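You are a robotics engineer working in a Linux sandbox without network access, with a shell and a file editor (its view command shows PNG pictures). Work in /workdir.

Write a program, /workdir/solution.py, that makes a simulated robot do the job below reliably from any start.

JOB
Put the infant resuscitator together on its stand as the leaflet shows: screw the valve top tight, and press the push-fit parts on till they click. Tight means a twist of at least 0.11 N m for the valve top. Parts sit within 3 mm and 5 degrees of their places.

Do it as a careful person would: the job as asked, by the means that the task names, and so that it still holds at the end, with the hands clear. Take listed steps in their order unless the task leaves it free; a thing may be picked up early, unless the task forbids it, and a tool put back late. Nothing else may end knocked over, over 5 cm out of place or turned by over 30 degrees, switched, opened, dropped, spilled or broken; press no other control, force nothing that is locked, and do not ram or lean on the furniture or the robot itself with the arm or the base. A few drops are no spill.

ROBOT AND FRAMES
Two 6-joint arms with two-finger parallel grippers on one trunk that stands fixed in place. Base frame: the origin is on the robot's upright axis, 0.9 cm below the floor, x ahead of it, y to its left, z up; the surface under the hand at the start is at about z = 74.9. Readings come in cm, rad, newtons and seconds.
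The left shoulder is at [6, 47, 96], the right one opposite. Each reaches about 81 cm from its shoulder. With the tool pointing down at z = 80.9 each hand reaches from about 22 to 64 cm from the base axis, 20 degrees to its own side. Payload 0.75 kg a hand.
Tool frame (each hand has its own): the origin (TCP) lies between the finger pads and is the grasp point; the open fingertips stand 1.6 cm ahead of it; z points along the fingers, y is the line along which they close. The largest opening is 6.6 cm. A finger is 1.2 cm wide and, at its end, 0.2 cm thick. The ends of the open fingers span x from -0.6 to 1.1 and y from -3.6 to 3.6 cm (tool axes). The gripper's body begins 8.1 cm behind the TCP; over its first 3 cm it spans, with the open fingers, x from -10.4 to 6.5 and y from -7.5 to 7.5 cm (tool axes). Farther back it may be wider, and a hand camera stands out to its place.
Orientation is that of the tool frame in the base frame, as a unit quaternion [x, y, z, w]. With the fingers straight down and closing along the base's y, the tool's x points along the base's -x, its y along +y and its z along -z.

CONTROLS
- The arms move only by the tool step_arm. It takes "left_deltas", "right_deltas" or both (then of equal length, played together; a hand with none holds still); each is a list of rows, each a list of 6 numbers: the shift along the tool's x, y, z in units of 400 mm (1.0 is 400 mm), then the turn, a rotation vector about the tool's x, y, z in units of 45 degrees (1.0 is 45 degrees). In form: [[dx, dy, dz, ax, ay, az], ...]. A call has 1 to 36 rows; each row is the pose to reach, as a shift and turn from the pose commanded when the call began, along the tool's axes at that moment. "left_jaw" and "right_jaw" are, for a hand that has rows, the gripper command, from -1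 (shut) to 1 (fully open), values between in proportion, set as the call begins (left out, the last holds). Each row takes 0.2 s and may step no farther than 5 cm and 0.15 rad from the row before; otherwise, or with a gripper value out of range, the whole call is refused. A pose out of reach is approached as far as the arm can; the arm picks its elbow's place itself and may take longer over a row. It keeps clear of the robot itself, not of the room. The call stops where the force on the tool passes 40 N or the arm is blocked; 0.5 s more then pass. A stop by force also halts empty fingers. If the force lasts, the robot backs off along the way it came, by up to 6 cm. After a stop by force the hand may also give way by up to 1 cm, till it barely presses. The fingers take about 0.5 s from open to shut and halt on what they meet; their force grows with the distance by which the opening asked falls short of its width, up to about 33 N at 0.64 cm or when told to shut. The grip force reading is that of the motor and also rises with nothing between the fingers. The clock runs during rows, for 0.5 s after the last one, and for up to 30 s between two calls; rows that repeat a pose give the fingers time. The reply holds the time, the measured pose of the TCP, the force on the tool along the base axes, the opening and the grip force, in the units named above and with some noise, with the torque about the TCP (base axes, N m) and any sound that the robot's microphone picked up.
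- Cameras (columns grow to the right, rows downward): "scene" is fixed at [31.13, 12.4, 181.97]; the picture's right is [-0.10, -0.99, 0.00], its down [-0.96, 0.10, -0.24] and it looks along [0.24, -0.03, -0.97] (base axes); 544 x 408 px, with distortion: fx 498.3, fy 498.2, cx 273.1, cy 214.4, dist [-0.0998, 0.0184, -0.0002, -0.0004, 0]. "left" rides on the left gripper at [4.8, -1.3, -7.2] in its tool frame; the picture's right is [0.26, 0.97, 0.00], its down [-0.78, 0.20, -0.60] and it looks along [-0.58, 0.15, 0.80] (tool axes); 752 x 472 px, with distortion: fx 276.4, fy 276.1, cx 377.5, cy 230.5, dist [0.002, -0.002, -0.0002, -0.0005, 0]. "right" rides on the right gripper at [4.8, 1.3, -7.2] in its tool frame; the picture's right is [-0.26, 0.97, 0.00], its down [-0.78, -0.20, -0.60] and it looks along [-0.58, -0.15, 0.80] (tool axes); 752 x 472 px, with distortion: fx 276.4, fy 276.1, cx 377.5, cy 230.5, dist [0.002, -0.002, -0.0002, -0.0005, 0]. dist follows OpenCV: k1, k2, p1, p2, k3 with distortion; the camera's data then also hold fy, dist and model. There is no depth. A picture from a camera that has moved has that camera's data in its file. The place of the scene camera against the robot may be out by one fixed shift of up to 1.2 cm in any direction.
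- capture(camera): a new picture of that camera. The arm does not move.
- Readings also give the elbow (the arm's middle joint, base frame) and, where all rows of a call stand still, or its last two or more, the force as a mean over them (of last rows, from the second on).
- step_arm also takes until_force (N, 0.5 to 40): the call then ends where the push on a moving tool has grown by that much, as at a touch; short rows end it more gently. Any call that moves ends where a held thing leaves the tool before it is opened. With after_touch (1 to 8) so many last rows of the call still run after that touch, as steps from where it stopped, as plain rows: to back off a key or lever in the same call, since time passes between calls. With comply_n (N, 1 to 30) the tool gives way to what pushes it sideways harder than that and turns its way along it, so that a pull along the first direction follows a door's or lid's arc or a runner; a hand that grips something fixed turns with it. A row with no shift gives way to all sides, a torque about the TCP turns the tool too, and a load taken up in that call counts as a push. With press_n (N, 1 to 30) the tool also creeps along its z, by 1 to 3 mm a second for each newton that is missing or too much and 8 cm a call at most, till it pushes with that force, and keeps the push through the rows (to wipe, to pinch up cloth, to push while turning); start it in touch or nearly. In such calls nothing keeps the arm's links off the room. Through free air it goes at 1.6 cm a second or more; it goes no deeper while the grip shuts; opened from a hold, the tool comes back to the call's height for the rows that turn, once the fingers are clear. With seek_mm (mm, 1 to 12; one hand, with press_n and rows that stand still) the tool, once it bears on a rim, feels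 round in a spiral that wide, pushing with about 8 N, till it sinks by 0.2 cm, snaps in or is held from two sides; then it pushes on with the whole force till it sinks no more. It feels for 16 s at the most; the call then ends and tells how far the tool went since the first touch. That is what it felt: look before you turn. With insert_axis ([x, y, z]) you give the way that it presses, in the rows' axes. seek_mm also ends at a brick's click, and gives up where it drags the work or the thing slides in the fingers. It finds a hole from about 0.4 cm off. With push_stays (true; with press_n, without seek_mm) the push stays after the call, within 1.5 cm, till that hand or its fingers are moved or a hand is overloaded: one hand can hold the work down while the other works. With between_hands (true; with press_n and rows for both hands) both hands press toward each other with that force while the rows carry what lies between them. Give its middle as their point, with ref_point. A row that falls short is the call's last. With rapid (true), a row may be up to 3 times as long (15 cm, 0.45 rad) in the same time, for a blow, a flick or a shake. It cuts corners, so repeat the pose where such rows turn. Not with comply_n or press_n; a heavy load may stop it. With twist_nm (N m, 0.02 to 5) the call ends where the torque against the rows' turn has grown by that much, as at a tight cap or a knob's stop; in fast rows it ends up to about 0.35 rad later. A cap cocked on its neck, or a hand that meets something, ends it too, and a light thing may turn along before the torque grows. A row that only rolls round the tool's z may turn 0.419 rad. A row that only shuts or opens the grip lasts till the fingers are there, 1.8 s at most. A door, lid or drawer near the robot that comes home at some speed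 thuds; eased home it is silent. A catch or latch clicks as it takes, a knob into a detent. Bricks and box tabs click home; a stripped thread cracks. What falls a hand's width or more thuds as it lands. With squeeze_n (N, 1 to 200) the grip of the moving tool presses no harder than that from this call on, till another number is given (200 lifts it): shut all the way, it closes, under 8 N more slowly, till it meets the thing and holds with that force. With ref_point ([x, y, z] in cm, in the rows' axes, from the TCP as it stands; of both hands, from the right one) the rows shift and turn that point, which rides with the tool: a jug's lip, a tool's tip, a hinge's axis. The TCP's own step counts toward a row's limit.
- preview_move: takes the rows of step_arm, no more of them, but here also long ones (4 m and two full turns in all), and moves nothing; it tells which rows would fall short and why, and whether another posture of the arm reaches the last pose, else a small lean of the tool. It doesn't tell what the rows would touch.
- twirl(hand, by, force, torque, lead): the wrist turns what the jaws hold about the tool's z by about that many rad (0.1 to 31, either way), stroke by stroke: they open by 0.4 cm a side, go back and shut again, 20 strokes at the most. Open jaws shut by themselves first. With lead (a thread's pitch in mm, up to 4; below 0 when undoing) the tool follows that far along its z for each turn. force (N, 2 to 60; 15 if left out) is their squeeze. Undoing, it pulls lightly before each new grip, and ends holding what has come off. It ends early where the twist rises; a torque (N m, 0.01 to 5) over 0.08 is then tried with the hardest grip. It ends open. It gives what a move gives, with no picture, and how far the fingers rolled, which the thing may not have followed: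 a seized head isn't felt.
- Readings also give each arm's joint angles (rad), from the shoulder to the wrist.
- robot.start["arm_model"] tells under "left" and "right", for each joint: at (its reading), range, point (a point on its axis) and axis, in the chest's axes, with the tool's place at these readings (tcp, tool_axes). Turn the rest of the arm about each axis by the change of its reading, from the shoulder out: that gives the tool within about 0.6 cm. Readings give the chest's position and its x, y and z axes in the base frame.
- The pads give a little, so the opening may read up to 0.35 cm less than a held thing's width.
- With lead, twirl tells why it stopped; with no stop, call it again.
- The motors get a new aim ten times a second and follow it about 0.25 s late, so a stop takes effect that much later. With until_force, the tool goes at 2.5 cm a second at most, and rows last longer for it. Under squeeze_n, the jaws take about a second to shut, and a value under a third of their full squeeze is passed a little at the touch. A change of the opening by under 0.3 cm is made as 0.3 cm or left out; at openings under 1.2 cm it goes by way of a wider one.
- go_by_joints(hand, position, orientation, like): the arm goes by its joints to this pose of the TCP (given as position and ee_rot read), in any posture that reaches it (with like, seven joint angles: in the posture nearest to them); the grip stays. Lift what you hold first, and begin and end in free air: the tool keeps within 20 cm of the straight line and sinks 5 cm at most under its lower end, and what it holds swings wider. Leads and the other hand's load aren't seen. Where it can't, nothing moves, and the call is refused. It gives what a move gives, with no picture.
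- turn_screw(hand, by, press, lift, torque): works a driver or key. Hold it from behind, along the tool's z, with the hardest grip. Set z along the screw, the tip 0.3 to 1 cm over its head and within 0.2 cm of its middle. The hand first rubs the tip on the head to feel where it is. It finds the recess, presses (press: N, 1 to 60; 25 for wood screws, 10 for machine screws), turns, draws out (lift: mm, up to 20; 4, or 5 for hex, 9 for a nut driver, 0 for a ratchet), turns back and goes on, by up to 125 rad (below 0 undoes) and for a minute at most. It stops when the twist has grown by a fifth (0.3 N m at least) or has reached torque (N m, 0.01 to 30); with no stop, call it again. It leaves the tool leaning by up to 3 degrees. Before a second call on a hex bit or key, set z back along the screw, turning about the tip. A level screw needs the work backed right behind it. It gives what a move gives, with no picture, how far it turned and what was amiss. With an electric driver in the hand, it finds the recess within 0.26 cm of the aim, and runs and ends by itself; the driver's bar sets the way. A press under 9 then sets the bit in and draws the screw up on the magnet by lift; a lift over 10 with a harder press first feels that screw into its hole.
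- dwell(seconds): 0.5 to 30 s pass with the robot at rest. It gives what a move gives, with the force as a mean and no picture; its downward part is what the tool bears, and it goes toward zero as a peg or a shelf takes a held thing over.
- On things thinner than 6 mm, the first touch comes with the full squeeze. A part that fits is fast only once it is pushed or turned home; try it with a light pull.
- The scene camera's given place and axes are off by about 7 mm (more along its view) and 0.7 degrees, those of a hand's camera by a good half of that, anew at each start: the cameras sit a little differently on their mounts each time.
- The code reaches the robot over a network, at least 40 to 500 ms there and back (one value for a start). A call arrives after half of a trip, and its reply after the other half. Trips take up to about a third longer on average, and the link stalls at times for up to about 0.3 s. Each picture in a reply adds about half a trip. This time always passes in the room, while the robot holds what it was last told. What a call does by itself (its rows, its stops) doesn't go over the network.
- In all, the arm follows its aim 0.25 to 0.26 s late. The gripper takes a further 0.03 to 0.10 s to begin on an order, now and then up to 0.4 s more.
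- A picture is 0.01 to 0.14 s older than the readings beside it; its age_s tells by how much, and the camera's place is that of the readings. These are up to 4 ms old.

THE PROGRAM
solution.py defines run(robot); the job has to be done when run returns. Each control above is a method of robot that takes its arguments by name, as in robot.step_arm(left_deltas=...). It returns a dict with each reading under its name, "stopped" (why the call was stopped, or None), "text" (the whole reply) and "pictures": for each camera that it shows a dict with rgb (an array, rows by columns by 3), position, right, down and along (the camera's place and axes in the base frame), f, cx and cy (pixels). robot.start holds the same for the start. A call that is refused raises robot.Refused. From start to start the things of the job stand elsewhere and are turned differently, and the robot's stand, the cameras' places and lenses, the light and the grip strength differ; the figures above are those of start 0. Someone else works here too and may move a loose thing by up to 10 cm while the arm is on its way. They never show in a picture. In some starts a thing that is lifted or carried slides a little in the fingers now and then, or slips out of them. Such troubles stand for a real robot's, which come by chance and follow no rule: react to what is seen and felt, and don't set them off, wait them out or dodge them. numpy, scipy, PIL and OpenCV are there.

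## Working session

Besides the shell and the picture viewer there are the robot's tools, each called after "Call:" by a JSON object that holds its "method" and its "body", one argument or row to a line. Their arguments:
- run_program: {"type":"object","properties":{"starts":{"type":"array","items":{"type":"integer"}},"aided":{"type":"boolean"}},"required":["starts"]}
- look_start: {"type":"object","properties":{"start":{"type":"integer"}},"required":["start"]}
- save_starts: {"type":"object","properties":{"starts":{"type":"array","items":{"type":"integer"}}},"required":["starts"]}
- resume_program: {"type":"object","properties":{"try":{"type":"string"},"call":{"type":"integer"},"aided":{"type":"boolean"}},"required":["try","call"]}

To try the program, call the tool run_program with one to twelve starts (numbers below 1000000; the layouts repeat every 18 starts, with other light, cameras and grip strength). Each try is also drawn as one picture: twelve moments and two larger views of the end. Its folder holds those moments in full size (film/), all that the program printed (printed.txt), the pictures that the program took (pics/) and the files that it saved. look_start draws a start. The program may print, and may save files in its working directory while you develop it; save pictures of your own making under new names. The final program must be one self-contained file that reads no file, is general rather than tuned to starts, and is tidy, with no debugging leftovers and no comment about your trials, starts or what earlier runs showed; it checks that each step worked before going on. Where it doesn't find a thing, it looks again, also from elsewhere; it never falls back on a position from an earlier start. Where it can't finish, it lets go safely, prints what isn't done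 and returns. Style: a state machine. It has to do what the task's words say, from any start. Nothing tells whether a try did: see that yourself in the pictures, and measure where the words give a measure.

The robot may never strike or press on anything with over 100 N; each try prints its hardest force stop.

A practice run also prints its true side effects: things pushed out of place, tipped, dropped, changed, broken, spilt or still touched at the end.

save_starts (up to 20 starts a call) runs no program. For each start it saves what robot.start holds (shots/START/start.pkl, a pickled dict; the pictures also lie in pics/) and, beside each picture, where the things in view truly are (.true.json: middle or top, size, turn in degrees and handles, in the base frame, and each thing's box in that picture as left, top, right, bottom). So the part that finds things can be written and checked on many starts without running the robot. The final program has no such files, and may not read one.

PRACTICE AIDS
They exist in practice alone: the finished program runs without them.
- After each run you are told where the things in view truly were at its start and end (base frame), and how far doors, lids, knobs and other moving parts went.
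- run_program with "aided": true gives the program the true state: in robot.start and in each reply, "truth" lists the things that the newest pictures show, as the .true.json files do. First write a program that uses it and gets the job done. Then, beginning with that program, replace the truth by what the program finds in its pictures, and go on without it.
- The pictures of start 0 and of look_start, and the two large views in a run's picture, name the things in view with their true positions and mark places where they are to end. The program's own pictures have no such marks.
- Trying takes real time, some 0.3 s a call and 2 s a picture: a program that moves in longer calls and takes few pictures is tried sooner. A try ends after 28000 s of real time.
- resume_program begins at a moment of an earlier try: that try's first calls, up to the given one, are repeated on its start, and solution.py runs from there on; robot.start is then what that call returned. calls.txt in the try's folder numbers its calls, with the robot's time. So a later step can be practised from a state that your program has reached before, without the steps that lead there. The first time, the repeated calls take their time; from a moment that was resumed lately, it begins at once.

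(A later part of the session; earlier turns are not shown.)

```bash
cd /workdir; wc -l src/*; cat src/h_job.py
```

```text
   240 src/a_geometry.py
   155 src/b_parts.py
   199 src/c_arm.py
   208 src/d_estimate.py
   252 src/e_vision.py
   397 src/f_world.py
   213 src/g_search.py
   621 src/h_job.py
  2285 total


# ---------------------------------------------------------------------------------------------
# The job
# ---------------------------------------------------------------------------------------------

YAWS = np.radians(np.arange(0, 360, 10))
TILTS = np.radians(np.arange(-180, 180, 5))
ROLL = np.eye(6)[5]
# Where a hand surveys the table from: how far ahead and outward, and its turn inward and tilt.
LOOKOUTS = [(25, 30, 0, -0.15), (36, 18, 0.5, 0.1), (42, 28, 0, 0.05), (48, 34, 0, 0.25), (36, 42, -0.15, 0)]
SIDE_ARM = 0.4                  # its handiest bearing, from the line to the right shoulder
TIGHT = 0.22                    # N m as the motor reads it; the wrist's own friction is about 0.03 of that
SLID = [0.25, 0.05, 0.25, 0.05, 0.12, 0.05]                      # how far a part may have shifted in the fingers
BY_THE_SIDE = Grip(1.45, 4.0, 5.4, bite=0.5)                     # on the valve body, clear of the bag and the thread


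class Job:
    """A state machine: each state is a method that does one step, checks it and returns the next state.

    survey > calibrate > choose_spot (> pull_stand), then for each part in the leaflet's order
    approach (> search) > pick > carry (> put_down) > align > insert > release > check, where a push
    fit adds push (> press_home) and the valve top adds steady > screw; at last square_up > finish.
    Trouble in any state leads to recover, and too much of it to give_up.
    """

    def __init__(self, robot):
        self.link = Link(robot)
        self.world = World(self.link)
        self.things, self.hands = self.world.things, self.world.hands
        self.to_do = list(LEAFLET_ORDER)
        self.tries = collections.Counter()
        self.hand, self.grip, self.seat, self.spot = self.hands[0], None, None, None
        self.tight = False

    def run(self, state):
        while state:
            state = self.step(state)

    def step(self, state):
        try:
            return state()
        except Trouble as trouble:
            print(f"{state.__name__}: {trouble}")
            return self.recover if self.may_try("recover", 10) and not isinstance(trouble, Hopeless) else self.give_up

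    def may_try(self, what, times):
        """Counts an attempt at something, for the part that is being mounted."""
        self.tries[what, len(self.to_do)] += 1
        return self.tries[what, len(self.to_do)] <= times

    # What the states share

    @property
    def kind(self):
        return self.to_do[0] if self.to_do else None

    @property
    def part(self):
        return self.things.get(self.kind)

    @property
    def held(self):
        return self.part and self.part.parent is self.hand

    @property
    def fast(self):
        """Whether the part has clicked home or is screwed tight."""
        return {"push": self.link.clicks > 0, "screw": self.tight, "lay": False}[self.kind.fit]

    @property
    def tower(self):
        return [self.things[kind] for kind in [STAND] + LEAFLET_ORDER if kind not in self.to_do]

    def astray(self):
        """The part's pose on its seat."""
        return inv(self.seat) @ self.part.pose_on(self.things[self.kind.on])

    def height(self):
        return self.astray()[2, 3]

    def foot(self):
        """The held part's foot in the tool's frame."""
        return self.part.pose_on(self.hand)[:3, 3]

    def goal(self, height):
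        """The tool's pose that puts the held part so far above its seat."""
        return self.things[self.kind.on].pose @ self.seat @ shift(z=height) @ inv(self.part.pose_on(self.hand))

    def sees(self, hand, thing, *others):
        picture = hand.look()
        for other in others:
            self.world.measure(picture, other)
        return self.world.measure(picture, thing).seen

    def shake_tower(self):
        """The tower stands loosely in the socket, so it may lean and turn whenever it is touched."""
        if HOUSING not in self.to_do:
            self.things[HOUSING].loosen([0.05, 0.05, 0.03, 0.008, 0.008, FIXED if BODY in self.to_do else 0.1])

    def watch(self):
        """Measures the part and the top of the tower with both hands' cameras; tells if the part was seen."""
        return any([self.sees(hand, self.part, *self.tower[-5:]) for hand in (self.hand.other, self.hand)])

    def holds(self):
        """Whether the part is still felt or seen between the fingers; if it is seen, it is measured there."""
        gap = self.hand.arm.gap
        if gap < min(0.3 * self.grip.width - 0.15, 0.5):
            return False
        for spread in (0.3, 1.0, 3.0):
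            self.part.loosen(spread * np.array(SLID))
            if self.sees(self.hand, self.part):
                return True
        return gap > 0.18

    def reach(self, hand, thing, held, q, opening):
        """Brings the open fingers down round a thing, making sure on the way that it is still there."""
        hand.travel(hand.arm.ik(raised(thing.pose @ held, 5), q), jaw=opening)
        for rise in (5, 2):
            if rise < 5:
                hand.line(raised(thing.pose @ held, rise))
            if not self.sees(hand, thing):
                raise Trouble(f"the {thing.kind.name} is no longer where it was")
        hand.correct(raised(thing.pose @ held, 2), tolerance=0.12)
        if not hand.arrive(thing.pose @ held):
            raise Trouble(f"the fingers do not get down to the {thing.kind.name}")

    # Getting ready

    def sweep(self):
        """A search in new pictures: from the scene camera and from each free hand, a little elsewhere every time."""
        if not self.may_try("search", 7):
            raise Hopeless("there is nowhere else to look")
        count = self.tries["search", len(self.to_do)] - 1
        aside = shift(*(count > 0) * spin(Z, 2.4 * count)[:2, 0] * [3, 7])
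        for hand in self.hands:
            hand.park()
        pictures = [self.world.look("scene")]
        for hand in [self.hand.other] if self.held else self.hands:
            for x, y, turn, tilt in LOOKOUTS:
                q = hand.arm.ik(aside @ shift(x, hand.outward * y, 109) @ pointing(-hand.outward * turn, tilt), hand.rest)
                if Space(hand).clearance(q, OPEN) > 2:
                    hand.travel(q.clip(hand.arm.low + 0.08, hand.arm.high - 0.08), jaw=OPEN)
                    pictures.append(hand.look())
            hand.park()
        return Search(self.world, pictures)

    def survey(self):
        for hand in self.hands:
            hand.arm.anchor()
            self.world.measure_fingers(hand.look(), hand)
            hand.arm.follow([hand.rest])
        return self.search

    def search(self):
        self.sweep().find_all(self.to_do)
        if not self.part:
            return self.search
        return self.calibrate if self.kind is HOUSING else self.approach

    def calibrate(self):
        """Looks at the stand from several sides, which shows how the arms' readings err."""
        stand = self.things[STAND]
        for hand in self.hands:
            seen = 0
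            for distance, elevation, bearing in ((24, 0.7, 0.7), (22, 0.7, -0.7), (18, 1.3, 0)):
                hand.view(stand.centre, distance, elevation, bearing)
                seen += self.sees(hand, stand, *self.world.near(hand.pose[:3, 3], 25, stand))
            hand.park()
            if seen < 2:
                raise Trouble("the stand is no longer where it was")
        return self.choose_spot

    def choose_spot(self):
        """Finds a free place for the stand where a hand can stand upright above the valve top."""
        stand = self.things[STAND]
        here = stand.centre[:2]
        spots = here + np.stack(grid(np.arange(-24, 25), np.arange(-24, 25)), 1)
        spots = spots[norm(spots - here, axis=1).argsort()]
        left, right = (norm(spots - hand.arm.shoulder[:2], axis=1) for hand in self.hands)
        cost = (0.3 * (left - 60).clip(0) ** 2 + 0.3 * (right - 58).clip(0) ** 2
                + 4 * (np.minimum(left, right) - 54).clip(0) ** 2 + 0.3 * norm(spots - here, axis=1))
        others = [thing for thing in self.world.everything if thing is not stand]
        others = cKDTree(np.vstack([put(thing.pose, thing.kind.skin)[:, :2] for thing in others]))
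        plate = put(stand.pose, STAND.skin[(np.abs(STAND.skin).max(1) > 7) & (STAND.skin[:, 2] < 0.1)])[:, :2] - here
        room = min(others.query(plate + here)[0].min() - 0.1, 1.5)
        i = next(i for i in cost.argsort() if i == 0 or (
            self.world.inland(plate + spots[i]).min() > 1
            and others.query(plate + np.linspace(here, spots[i], 12)[:, None], distance_upper_bound=2)[0].min() > room))
        dbg(here, spots[i], left[i], right[i], cost[0], cost[i])
        if cost[0] - cost[i] < 15 or not self.may_try("pull", 3):
            return self.approach
        self.spot = spots[i]
        return self.pull_stand

    def pull_stand(self):
        """Takes the stand by the wall of its socket and slides it, bearing some of its weight."""
        stand, grip = self.things[STAND], STAND.grip
        way = np.r_[self.spot - stand.centre[:2], 0]
        yaw, tilt = grid(YAWS, np.radians(np.arange(0, 41, 5)))
        holds = grip.pose(yaw, tilt)
        plans = []
        for hand in self.hands:
            space = Space(hand, [stand])
            q, cost = space.from_above(stand.pose @ holds, grip.opening, 5)
            cost += space.cost(hand.arm.ik(shift(*way) @ stand.pose @ holds, q), grip.opening) + 2 * tilt ** 2
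            lever = abs(np.cross(stand.centre - hand.arm.shoulder, unit(way))[2])
            plans.append((cost.min() + lever / 60, hand, holds[cost.argmin()], q[cost.argmin()]))
        cost, hand, held, q = min(plans, key=lambda plan: plan[0])
        if np.isinf(cost):
            return self.approach
        self.hand = hand
        self.reach(hand, stand, held, q, grip.opening)
        hand.arm.set_jaw(0)
        start, extra = hand.pose, np.zeros(6)
        hand.arm.urge = np.array([0, -1, -1, 0, 0, 0])
        hand.arm.glide(hand.bearing(start, 4 * UP))
        for share in [*np.linspace(0, 1, int(norm(way) / 2.5) + 2)[1:], 1, 1]:
            pose = shift(*way * share) @ start
            if hand.arm.glide(hand.bearing(pose, 4 * UP + 4 * unit(way)) + extra, 6):
                break
            extra[0] = np.clip(extra[0] + 0.7 * (hand.arm.ik(pose, q) - hand.q)[0], -0.08, 0.08)
        hand.relax()
        hand.arm.set_jaw(grip.opening)
        moved = shift(*(put(hand.pose, TIP) - put(start, TIP))[:2])
        self.world.note(STAND, moved @ stand.pose, 1.0)
        hand.line(shift(z=5) @ hand.pose)
        self.find_stand(hand)
        return self.choose_spot

    def find_stand(self, hand):
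        stand = self.things[STAND]
        hand.view(stand.centre, 22, 0.8)
        picture = hand.look()
        if not (self.world.measure(picture, stand).seen
                or self.world.measure(picture, self.world.note(STAND, stand.pose, 2.0)).seen):
            self.sweep().find_stand()
        hand.park()

    # Fetching a part

    def approach(self):
        """Takes a close look at the part and at what lies round it, and another if it is not where it was."""
        if not self.part:
            return self.search
        was, axis, count = self.part.centre, self.part.pose[:3, 2], self.tries["look", len(self.to_do)]
        self.hand = hand = min(self.hands, key=lambda hand: norm(was - hand.arm.shoulder))
        hand.other.park()
        broadside = wrap(2 * (azimuth(axis) - azimuth(was - hand.arm.shoulder)) + np.pi) / 2
        hand.view(was, 16 + self.kind.size, 1.0, 0.7 * np.sin(2.1 * count) + 0.8 * broadside * (self.kind is LIMITER))
        picture, around = hand.look(), self.world.near(was, 18, *self.tower)
        Search(self.world, [picture]).find_again([thing for thing in around if thing.parent is self.world.table])
        if self.part and norm(self.part.centre - was) < 0.8:
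            self.world.mind_knob(picture, self.part)
            return self.pick
        self.world.false_leads[self.kind].append(was)
        return self.approach if self.may_try("look", 30) and count % 3 < 2 else self.search

    def seats(self):
        """The poses that the part may end in, one for each turn about the tower's axis that the leaflet allows."""
        base = self.things[self.kind.on].pose @ self.kind.seat
        if self.kind is BODY:
            yaws = heading(self.things[STAND].pose) + np.arange(4) * np.pi / 2
            yaws = yaws[np.abs(wrap(yaws - azimuth(self.hands[1].arm.shoulder - base[:3, 3]) - SIDE_ARM)) < 0.82]
        elif self.kind is DIVERTER:
            yaws = heading(self.things[BODY].pose) + np.array([np.pi])
        else:
            yaws = YAWS
        return base @ spin(Z, yaws - heading(base))

    def plan_hold(self, hand, grip):
        """The cost, tool pose and posture of the best way to hold the part, both to take it and to mount it."""
        kind, pose = self.kind, self.part.pose
        step = 10 if abs(pose[2, 2]) > 0.9 else 5
        yaw, tilt = grid(np.radians(np.arange(0, 360, step)) + np.arctan2(pose[2, 1], pose[2, 0]), TILTS)
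        holds = grip.pose(yaw, tilt)
        slant = np.abs((pose @ holds)[:, 2, 1])
        fair = (slant < 0.66) & (lean(pose @ holds) > np.pi - 1.1)
        holds, tilt = holds[fair], tilt[fair]
        q, cost = Space(hand, [self.part], bare=self.part).from_above(pose @ holds, grip.opening, 5)
        if np.isinf(cost).all():
            return np.inf, None, None
        space, mounting = Space(hand, [self.part]), np.full(len(holds), np.inf)
        if not kind.round:
            mounting = np.min([space.from_above(seat @ holds, grip.opening, kind.rise)[1] for seat in self.seats()], 0)
        elif not grip.endwise:
            for each in np.unique(tilt[np.isfinite(cost)]):
                poses = shift(z=kind.drop) @ self.seats() @ grip.pose(0, each)
                mounting[tilt == each] = space.from_above(poses, grip.opening, kind.rise)[1].min()
        cost += np.minimum(mounting + 0.5 * np.sin(tilt) ** 2, 10 + 5 * np.abs(tilt)) + 4 * slant[fair]
        dbg('hold', hand.side, cost.min(), np.degrees(tilt[cost.argmin()]), slant[fair][cost.argmin()], q[cost.argmin()])
        return cost.min(), holds[cost.argmin()], q[cost.argmin()]

    def pick(self):
        part = self.part
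        for hand, grip in itertools.product((self.hand, self.hand.other), (self.kind.grip, *self.kind.spares)):
            cost, held, q = self.plan_hold(hand, grip)
            if np.isfinite(cost):
                break
        else:
            raise Trouble(f"the {self.kind.name} cannot be taken where it is")
        self.hand, self.grip = hand, grip
        hand.other.park()
        self.reach(hand, part, held, q, grip.opening)
        hand.arm.shut()
        if abs(grip.misfit(hand.arm.gap)) > 1 and self.may_try("grip again", 4):
< truncated lines 317-331 >
...ip.width + 1, kind.rise)
        if np.isinf(cost.min()) or self.grip.endwise:
            return self.put_down
        self.seat, low = inv(self.things[kind.on].pose) @ seats[cost.argmin()], q[cost.argmin()]
        high = hand.arm.ik(self.goal(kind.drop + kind.rise), low)
        hand.travel(high)
        hand.other.view(put(seats[0], kind.entry * UP), 15, 0.4, also=[(low, OPEN), (high, OPEN)])
        return self.align

    def put_down(self):
        """Sets the part down on a free spot, turned as nearly as it is to be mounted, to take it afresh."""
        hand, part = self.hand, self.part
        hand.other.park()
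        spots = self.world.free_spots(hand, self.kind.size + 3)[:6]
        which, yaw, tilt = grid(range(len(spots)), YAWS[::2], np.radians(np.arange(-60, 61, 5)))
        held = part.pose_on(hand)
        lying = pointing(yaw, tilt) @ held
        lying[:, :3, 3] = spots[which] - lying[:, :3, :3] @ self.kind.centre
        lying[:, 2, 3] = spots[which, 2] + 0.25 - (lying[:, 2, :3] @ self.kind.skin.T).min(1)
        poses = lying @ inv(held)
        q, cost = Space(hand, [part]).from_above(poses, self.grip.opening, 4)
        seat = self.seats()[0]
        turn = heading(lying) - azimuth(spots[which] - hand.arm.shoulder)
        if not self.kind.round:
            cost += np.abs(wrap(turn - heading(seat) + azimuth(seat[:3, 3] - hand.arm.shoulder)))
        best = (cost + 5 * lean(lying)).argmin()
        if np.isinf(cost[best]) or not self.may_try("put down", 6):
            raise Trouble(f"there is no place to set the {self.kind.name} down")
        hand.travel(hand.arm.ik(raised(poses[best], 4), q[best]))
        hand.arrive(poses[best])
        hand.arm.set_jaw(self.grip.opening)
        self.world.let_fall(part)
        hand.withdraw()
        return self.approach

    # Mounting it

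    def align(self):
        hand, kind = self.hand, self.kind
        if not self.holds():
            raise Trouble(f"the {kind.name} has left the fingers")
        if self.grip.misfit(hand.arm.gap) < -1 and self.may_try("grip again", 4):
            return self.put_down
        self.shake_tower()
        picture = hand.other.look()
        if not any([self.world.measure(picture, thing).seen for thing in self.tower]):
            raise Trouble("the stand is no longer where it was")
        if not kind.round:
            self.part.loosen(0.3 * np.array(SLID) + np.r_[0, 0, 0, 0.12 * np.abs(self.part.pose_on(hand)[:3, 2])])
        self.watch()
        if self.world.mind_knob(picture, self.part) and self.may_try("turn round", 3):
            return self.carry
        hand.line(self.goal(kind.entry + 0.7), 0.15)
        self.watch()
        return self.insert

    def lower(self, depth, beside):
        """Lowers the part in short steps, keeping it over its seat, until it is so deep or bears on something."""
        hand, stalls = self.hand, 0
        while self.height() > depth + 0.1 and stalls < 3:
            height = self.height()
            threading = abs(height - self.kind.narrows - 0.2) < 0.6
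            if not stalls:
                hand.correct(beside @ self.goal(height), self.foot(), 0.06 if threading else 0.15, free=False)
            step = min(0.3 if threading else 0.6, height - depth + 0.1) + 0.12 * stalls
            hand.line(beside @ self.goal(height - step), 0.1, free=False)
            stalls = stalls + 1 if self.height() > height - 0.06 else 0
            dbg('lower', stalls, self.astray()[:3, 3], hand.arm.gap, self.link.reply[hand.side + '_ft_force'][2])

    def insert(self):
        """Lowers the part onto its seat; where it catches on a rim, it is lifted and aimed a little aside."""
        hand, kind = self.hand, self.kind
        count = self.tries["insert", len(self.to_do)]
        beside = shift(*spin(Z, 2.4 * count)[:2, 0] * 0.035 * np.sqrt(max(count - 1, 0)))
        for depth in sorted({max(kind.narrows - 0.5, kind.drop), kind.drop}, reverse=True):
            self.lower(depth, beside)
            self.shake_tower()
            if not self.holds():
                raise Trouble(f"the {kind.name} has left the fingers")
            self.watch()
            dbg('seen', self.astray()[:3, 3], np.degrees(lean(self.astray())))
            if self.height() > min(depth + 1.1, kind.narrows - 0.22) or lean(self.astray()) > 0.2:
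                hand.line(shift(z=kind.entry + 1.0 - self.height()) @ hand.pose, 0.15)
                if not self.may_try("insert", 20):
                    raise Trouble(f"the {kind.name} does not go on")
                return self.carry if count % 3 == 2 or lean(self.astray()) > 0.1 else self.align
        return {"push": self.push, "screw": self.steady, "lay": self.release}[kind.fit]

    def push(self):
        """Pushes the part home, as hard as it can be pushed without sliding in the fingers."""
        hand = self.hand
        hand.press(self.goal(0), self.foot(), 0.55 * hand.arm.grip_force)
        return self.release

    def release(self):
        hand, kind = self.hand, self.kind
        hand.relax()
        hand.arm.set_jaw(kind.grip.opening)
        self.part.settle(self.things[kind.on], self.seat, [0.1, 0.1, 0.3, 0.05, 0.05, FIXED if kind.round else 0.1])
        hand.withdraw()
        return self.check

    def check(self):
        """Goes on to the next part only if this one is seen in its place and has clicked, where it should."""
        kind = self.kind
        self.things[STAND].loosen([0.1, 0.1, 0.01, 0.001, 0.001, 0.01])
        self.shake_tower()
        seen = self.watch()
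        if not seen and not self.fast:
            self.hand.view(self.part.centre, 16, 0.7)
            seen = self.sees(self.hand, self.part) or self.world.measure_above(self.hand.look(), self.part)
        seated = norm(self.astray()[:3, 3]) < 0.28 and lean(self.astray()) < 0.08
        dbg('CHECK', kind.name, seen, self.fast, self.astray()[:3, 3], np.degrees(lean(self.astray())), np.degrees(heading(self.astray())), truth(kind))
        if self.fast or (seen and seated and kind.fit == "lay"):
            self.to_do.pop(0)
            self.link.clicks = self.world.whim = 0
            return self.approach if self.to_do else self.square_up
        if not seen:
            self.world.forget(kind)
            raise Trouble(f"the {kind.name} did not stay on")
        if kind.fit == "screw" and self.height() < kind.narrows - 0.2:
            return self.hold_body
        if kind.ledge and self.height() < kind.narrows - 0.2 and self.may_try("press", 4):
            return self.press_home
        if not self.may_try("take off", 4):
            raise Trouble(f"the {kind.name} does not go home")
        return self.approach

    def press_home(self):
        """Presses on the part from above with both fingertips."""
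        hand, part, (radius, height) = self.hand, self.part, self.kind.ledge
        hand.other.park()
        opening = max(2 * radius - 0.2, 0)
        yaw, tilt = grid(YAWS, np.radians(np.arange(-55, 56, 5)))
        presses = shift(z=height + 0.5) @ pointing(yaw, tilt) @ shift(-TIP[0] - 0.4 * np.sign(tilt), 0, -TIP[2])
        q, cost = Space(hand).from_above(part.pose @ presses, opening, 5)
        best = (cost + tilt ** 2).argmin()
        if np.isinf(cost[best]):
            raise Trouble(f"the {self.kind.name} cannot be pressed from above")
        self.reach(hand, part, presses[best], q[best], opening)
        hand.press(shift(z=-0.5) @ part.pose @ presses[best], TIP, 34 if self.kind.fit == "push" else 6)
        hand.line(shift(z=2) @ hand.pose)
        hand.withdraw()
        return self.check

    def steady(self):
        """The hand that is farther off takes the valve body from the side, so that it cannot turn along."""
        body = self.things[BODY]
        self.hand.press(self.goal(0), self.foot(), 6)
        self.hand.relax()
        self.hand.arm.set_jaw(TOP.grip.opening)
        self.part.loosen([0.05, 0.05, 0.1, 0.02, 0.02, FIXED], body)
        self.hand, helper = sorted(self.hands, key=lambda hand: norm(body.centre - hand.arm.shoulder))
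        return self.hold_body

    def upright_on_top(self):
        """The posture, with the wrist not rolled, that holds the valve top most nearly along its axis."""
        arm, foot = self.hand.arm, self.part.pose[:3, 3]
        x, y, _ = foot - arm.shoulder
        poses = pointing(np.arctan2(y, x), np.radians(np.arange(60))) @ shift(z=-TIP[2])
        q = arm.ik(shift(*foot + TOP.grip.height * UP) @ poses, self.hand.rest)
        return q[(self.hand.room(q)[:, 2] > 0).argmax()]

    def hold_body(self):
        hand, helper, body = self.hand, self.hand.other, self.things[BODY]
        upright = self.upright_on_top()
        if norm(hand.pose[:3, 3] - self.part.centre) > 3:
            helper.withdraw()
            helper.park()
            hand.travel(hand.arm.ik(hand.arm.fk(upright) @ shift(5, 0, -1), upright), jaw=TOP.grip.opening)
            self.sees(hand, self.part, body)
            hand.line(hand.arm.fk(self.upright_on_top()))
        rolls = [(upright + roll * ROLL, OPEN) for roll in np.arange(-3, 3.1, 0.4)]
        yaw, tilt, side = grid(YAWS, np.radians(np.arange(75, 121, 5)), (-1, 1))
        holds = BY_THE_SIDE.pose(yaw, tilt * side)
        poses = body.pose @ holds
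        q, cost = Space(helper, also=rolls).postures(poses, BY_THE_SIDE.opening, *(poses @ shift(z=z) for z in (-2, -4, -6)))
        if np.isinf(cost.min()):
            raise Trouble("the valve body cannot be held")
        held, q = holds[cost.argmin()], q[cost.argmin()]
        helper.travel(helper.arm.ik(body.pose @ held @ shift(z=-6), q), jaw=BY_THE_SIDE.opening)
        self.shake_tower()
        for back in (2.5, 0):
            if not self.sees(helper, body):
                raise Trouble("the valve body is no longer where it was")
            helper.line(body.pose @ held @ shift(z=-back), 0.2)
        helper.arrive(body.pose @ held)
        helper.arm.shut()
        if abs(helper.arm.gap - BY_THE_SIDE.width) > 0.6:
            raise Trouble("the fingers missed the valve body")
        return self.screw

    def twist(self, more):
        replies = [self.link.reply] + [self.link.call("dwell", seconds=0.5) for _ in range(more)]
        return np.mean([reply[self.hand.side + "_torque"][2] for reply in replies])

    def screw(self):
        """One stroke of the wrist, or less if the twist shows that the valve top is tight."""
        hand, arm, top = self.hand, self.hand.arm, self.part
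        if not self.may_try("stroke", 12):
            raise Trouble("the valve top does not get tight")
        arm.set_jaw(TOP.grip.opening)
        top.settle(self.things[BODY], shift(z=self.height()) @ self.seat, [0.03, 0.03, 0.2, 0.01, 0.01, FIXED])
        q = hand.as_read(arm.ik(raised(hand.pose, 0.4), hand.q))
        arm.follow([q, q * (1 - ROLL) - 2.75 * ROLL])
        self.shake_tower()
        self.watch()
        pose = arm.fk(self.upright_on_top() * (1 - ROLL) + hand.q * ROLL)
        if not hand.arrive(pose, TIP * UP):
            return self.screw
        arm.shut(20)
        dbg('stroke', self.astray()[:3, 3], np.degrees(np.pi - lean(pose)), truth(TOP), truth(BODY))
        if abs(arm.gap - TOP.grip.width) > 0.5:
            raise Trouble("the fingers missed the valve top")
        aim = hand.bearing(hand.pose, -3 * UP)
        for angle in np.arange(0.3, 5.5, 0.3):
            if arm.drive([aim + angle * ROLL] * 2):
                break
            if self.twist(0) > TIGHT - 0.03 and self.twist(5) > TIGHT:
                dbg('tight', angle, self.twist(5), self.height())
                self.tight = self.height() < 0.35
                if self.tight:
                    return self.let_go
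        return self.screw

    def let_go(self):
        """The other hand lets go of the valve body, after pressing it home again if it has popped loose."""
        helper = self.hand.other
        self.hand.relax()
        if self.link.clicks < 0:
            helper.press(helper.pose, TIP, 26)
        helper.relax()
        helper.arm.set_jaw(BY_THE_SIDE.opening)
        helper.line(helper.pose @ shift(z=-6))
        return self.release

    # Ending

    def square_up(self):
        """Turns the whole resuscitator in the socket until its side arm is square to the stand, as in the leaflet."""
        hand, body = self.hand, self.things[BODY]
        hand.other.park()
        askew = wrap(4 * (heading(body.pose) - heading(self.things[STAND].pose))) / 4
        dbg('askew', np.degrees(askew), truth(BODY), truth(STAND))
        if abs(askew) < 0.05 or not self.may_try("square up", 2):
            return self.finish
        limiter, grip = self.things[LIMITER], LIMITER.grip
        holds = grip.pose(*grid(YAWS, TILTS[np.abs(TILTS) < 1.6]))
        q, cost = Space(hand, [limiter]).from_above(limiter.pose @ holds, grip.opening, 5)
        if np.isinf(cost.min()):
            return self.finish
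        self.reach(hand, limiter, holds[cost.argmin()], q[cost.argmin()], grip.opening)
        hand.arm.set_jaw(0, 6)
        hand.line(body.pose @ spin(Z, -askew) @ inv(body.pose) @ hand.pose, 0.1)
        hand.arm.set_jaw(grip.opening)
        housing = self.things[HOUSING]
        housing.settle(housing.parent, housing.pose_on(housing.parent) @ spin(Z, -askew), [0.1, 0.1, 0.05, 0.01, 0.01, 0.1])
        hand.withdraw()
        hand.view(body.centre, 18, 0.6)
        self.sees(hand, *self.tower)
        return self.square_up

    def finish(self):
        for hand in (self.hand, self.hand.other):
            hand.park()
        print("The resuscitator is put together.")

    def recover(self):
        """Gets the hands clear, keeping hold of the part if it is still held, and looks where the stand is."""
        self.world.whim = min(self.world.whim + 1, 3)
        for hand in self.hands:
            hand.arm.anchor()
        if self.held and self.fast:
            return self.release
        if self.held and not self.holds():
            self.world.forget(self.kind)
        for hand in [self.hand.other] if self.held else self.hands:
            hand.get_clear()
        if STAND not in self.things:
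            return self.search
        self.find_stand(self.hand.other)
        if not self.to_do:
            return self.square_up
        if self.part and self.part.parent in self.tower:
            return self.check
        return self.carry if self.held else self.calibrate if self.kind is HOUSING else self.approach

    def give_up(self):
        steps = [self.put_down] if self.held else []
        self.tries.clear()
        for step in steps + [hand.get_clear for hand in self.hands]:
            try:
                step()
            except Trouble as trouble:
                print(f"give_up: {trouble}")
        print("Not done:", ", ".join(f"mounting the {kind.name}" for kind in self.to_do) or "squaring up")


def run(robot):
    job = Job(robot)
    job.run(job.survey)
```

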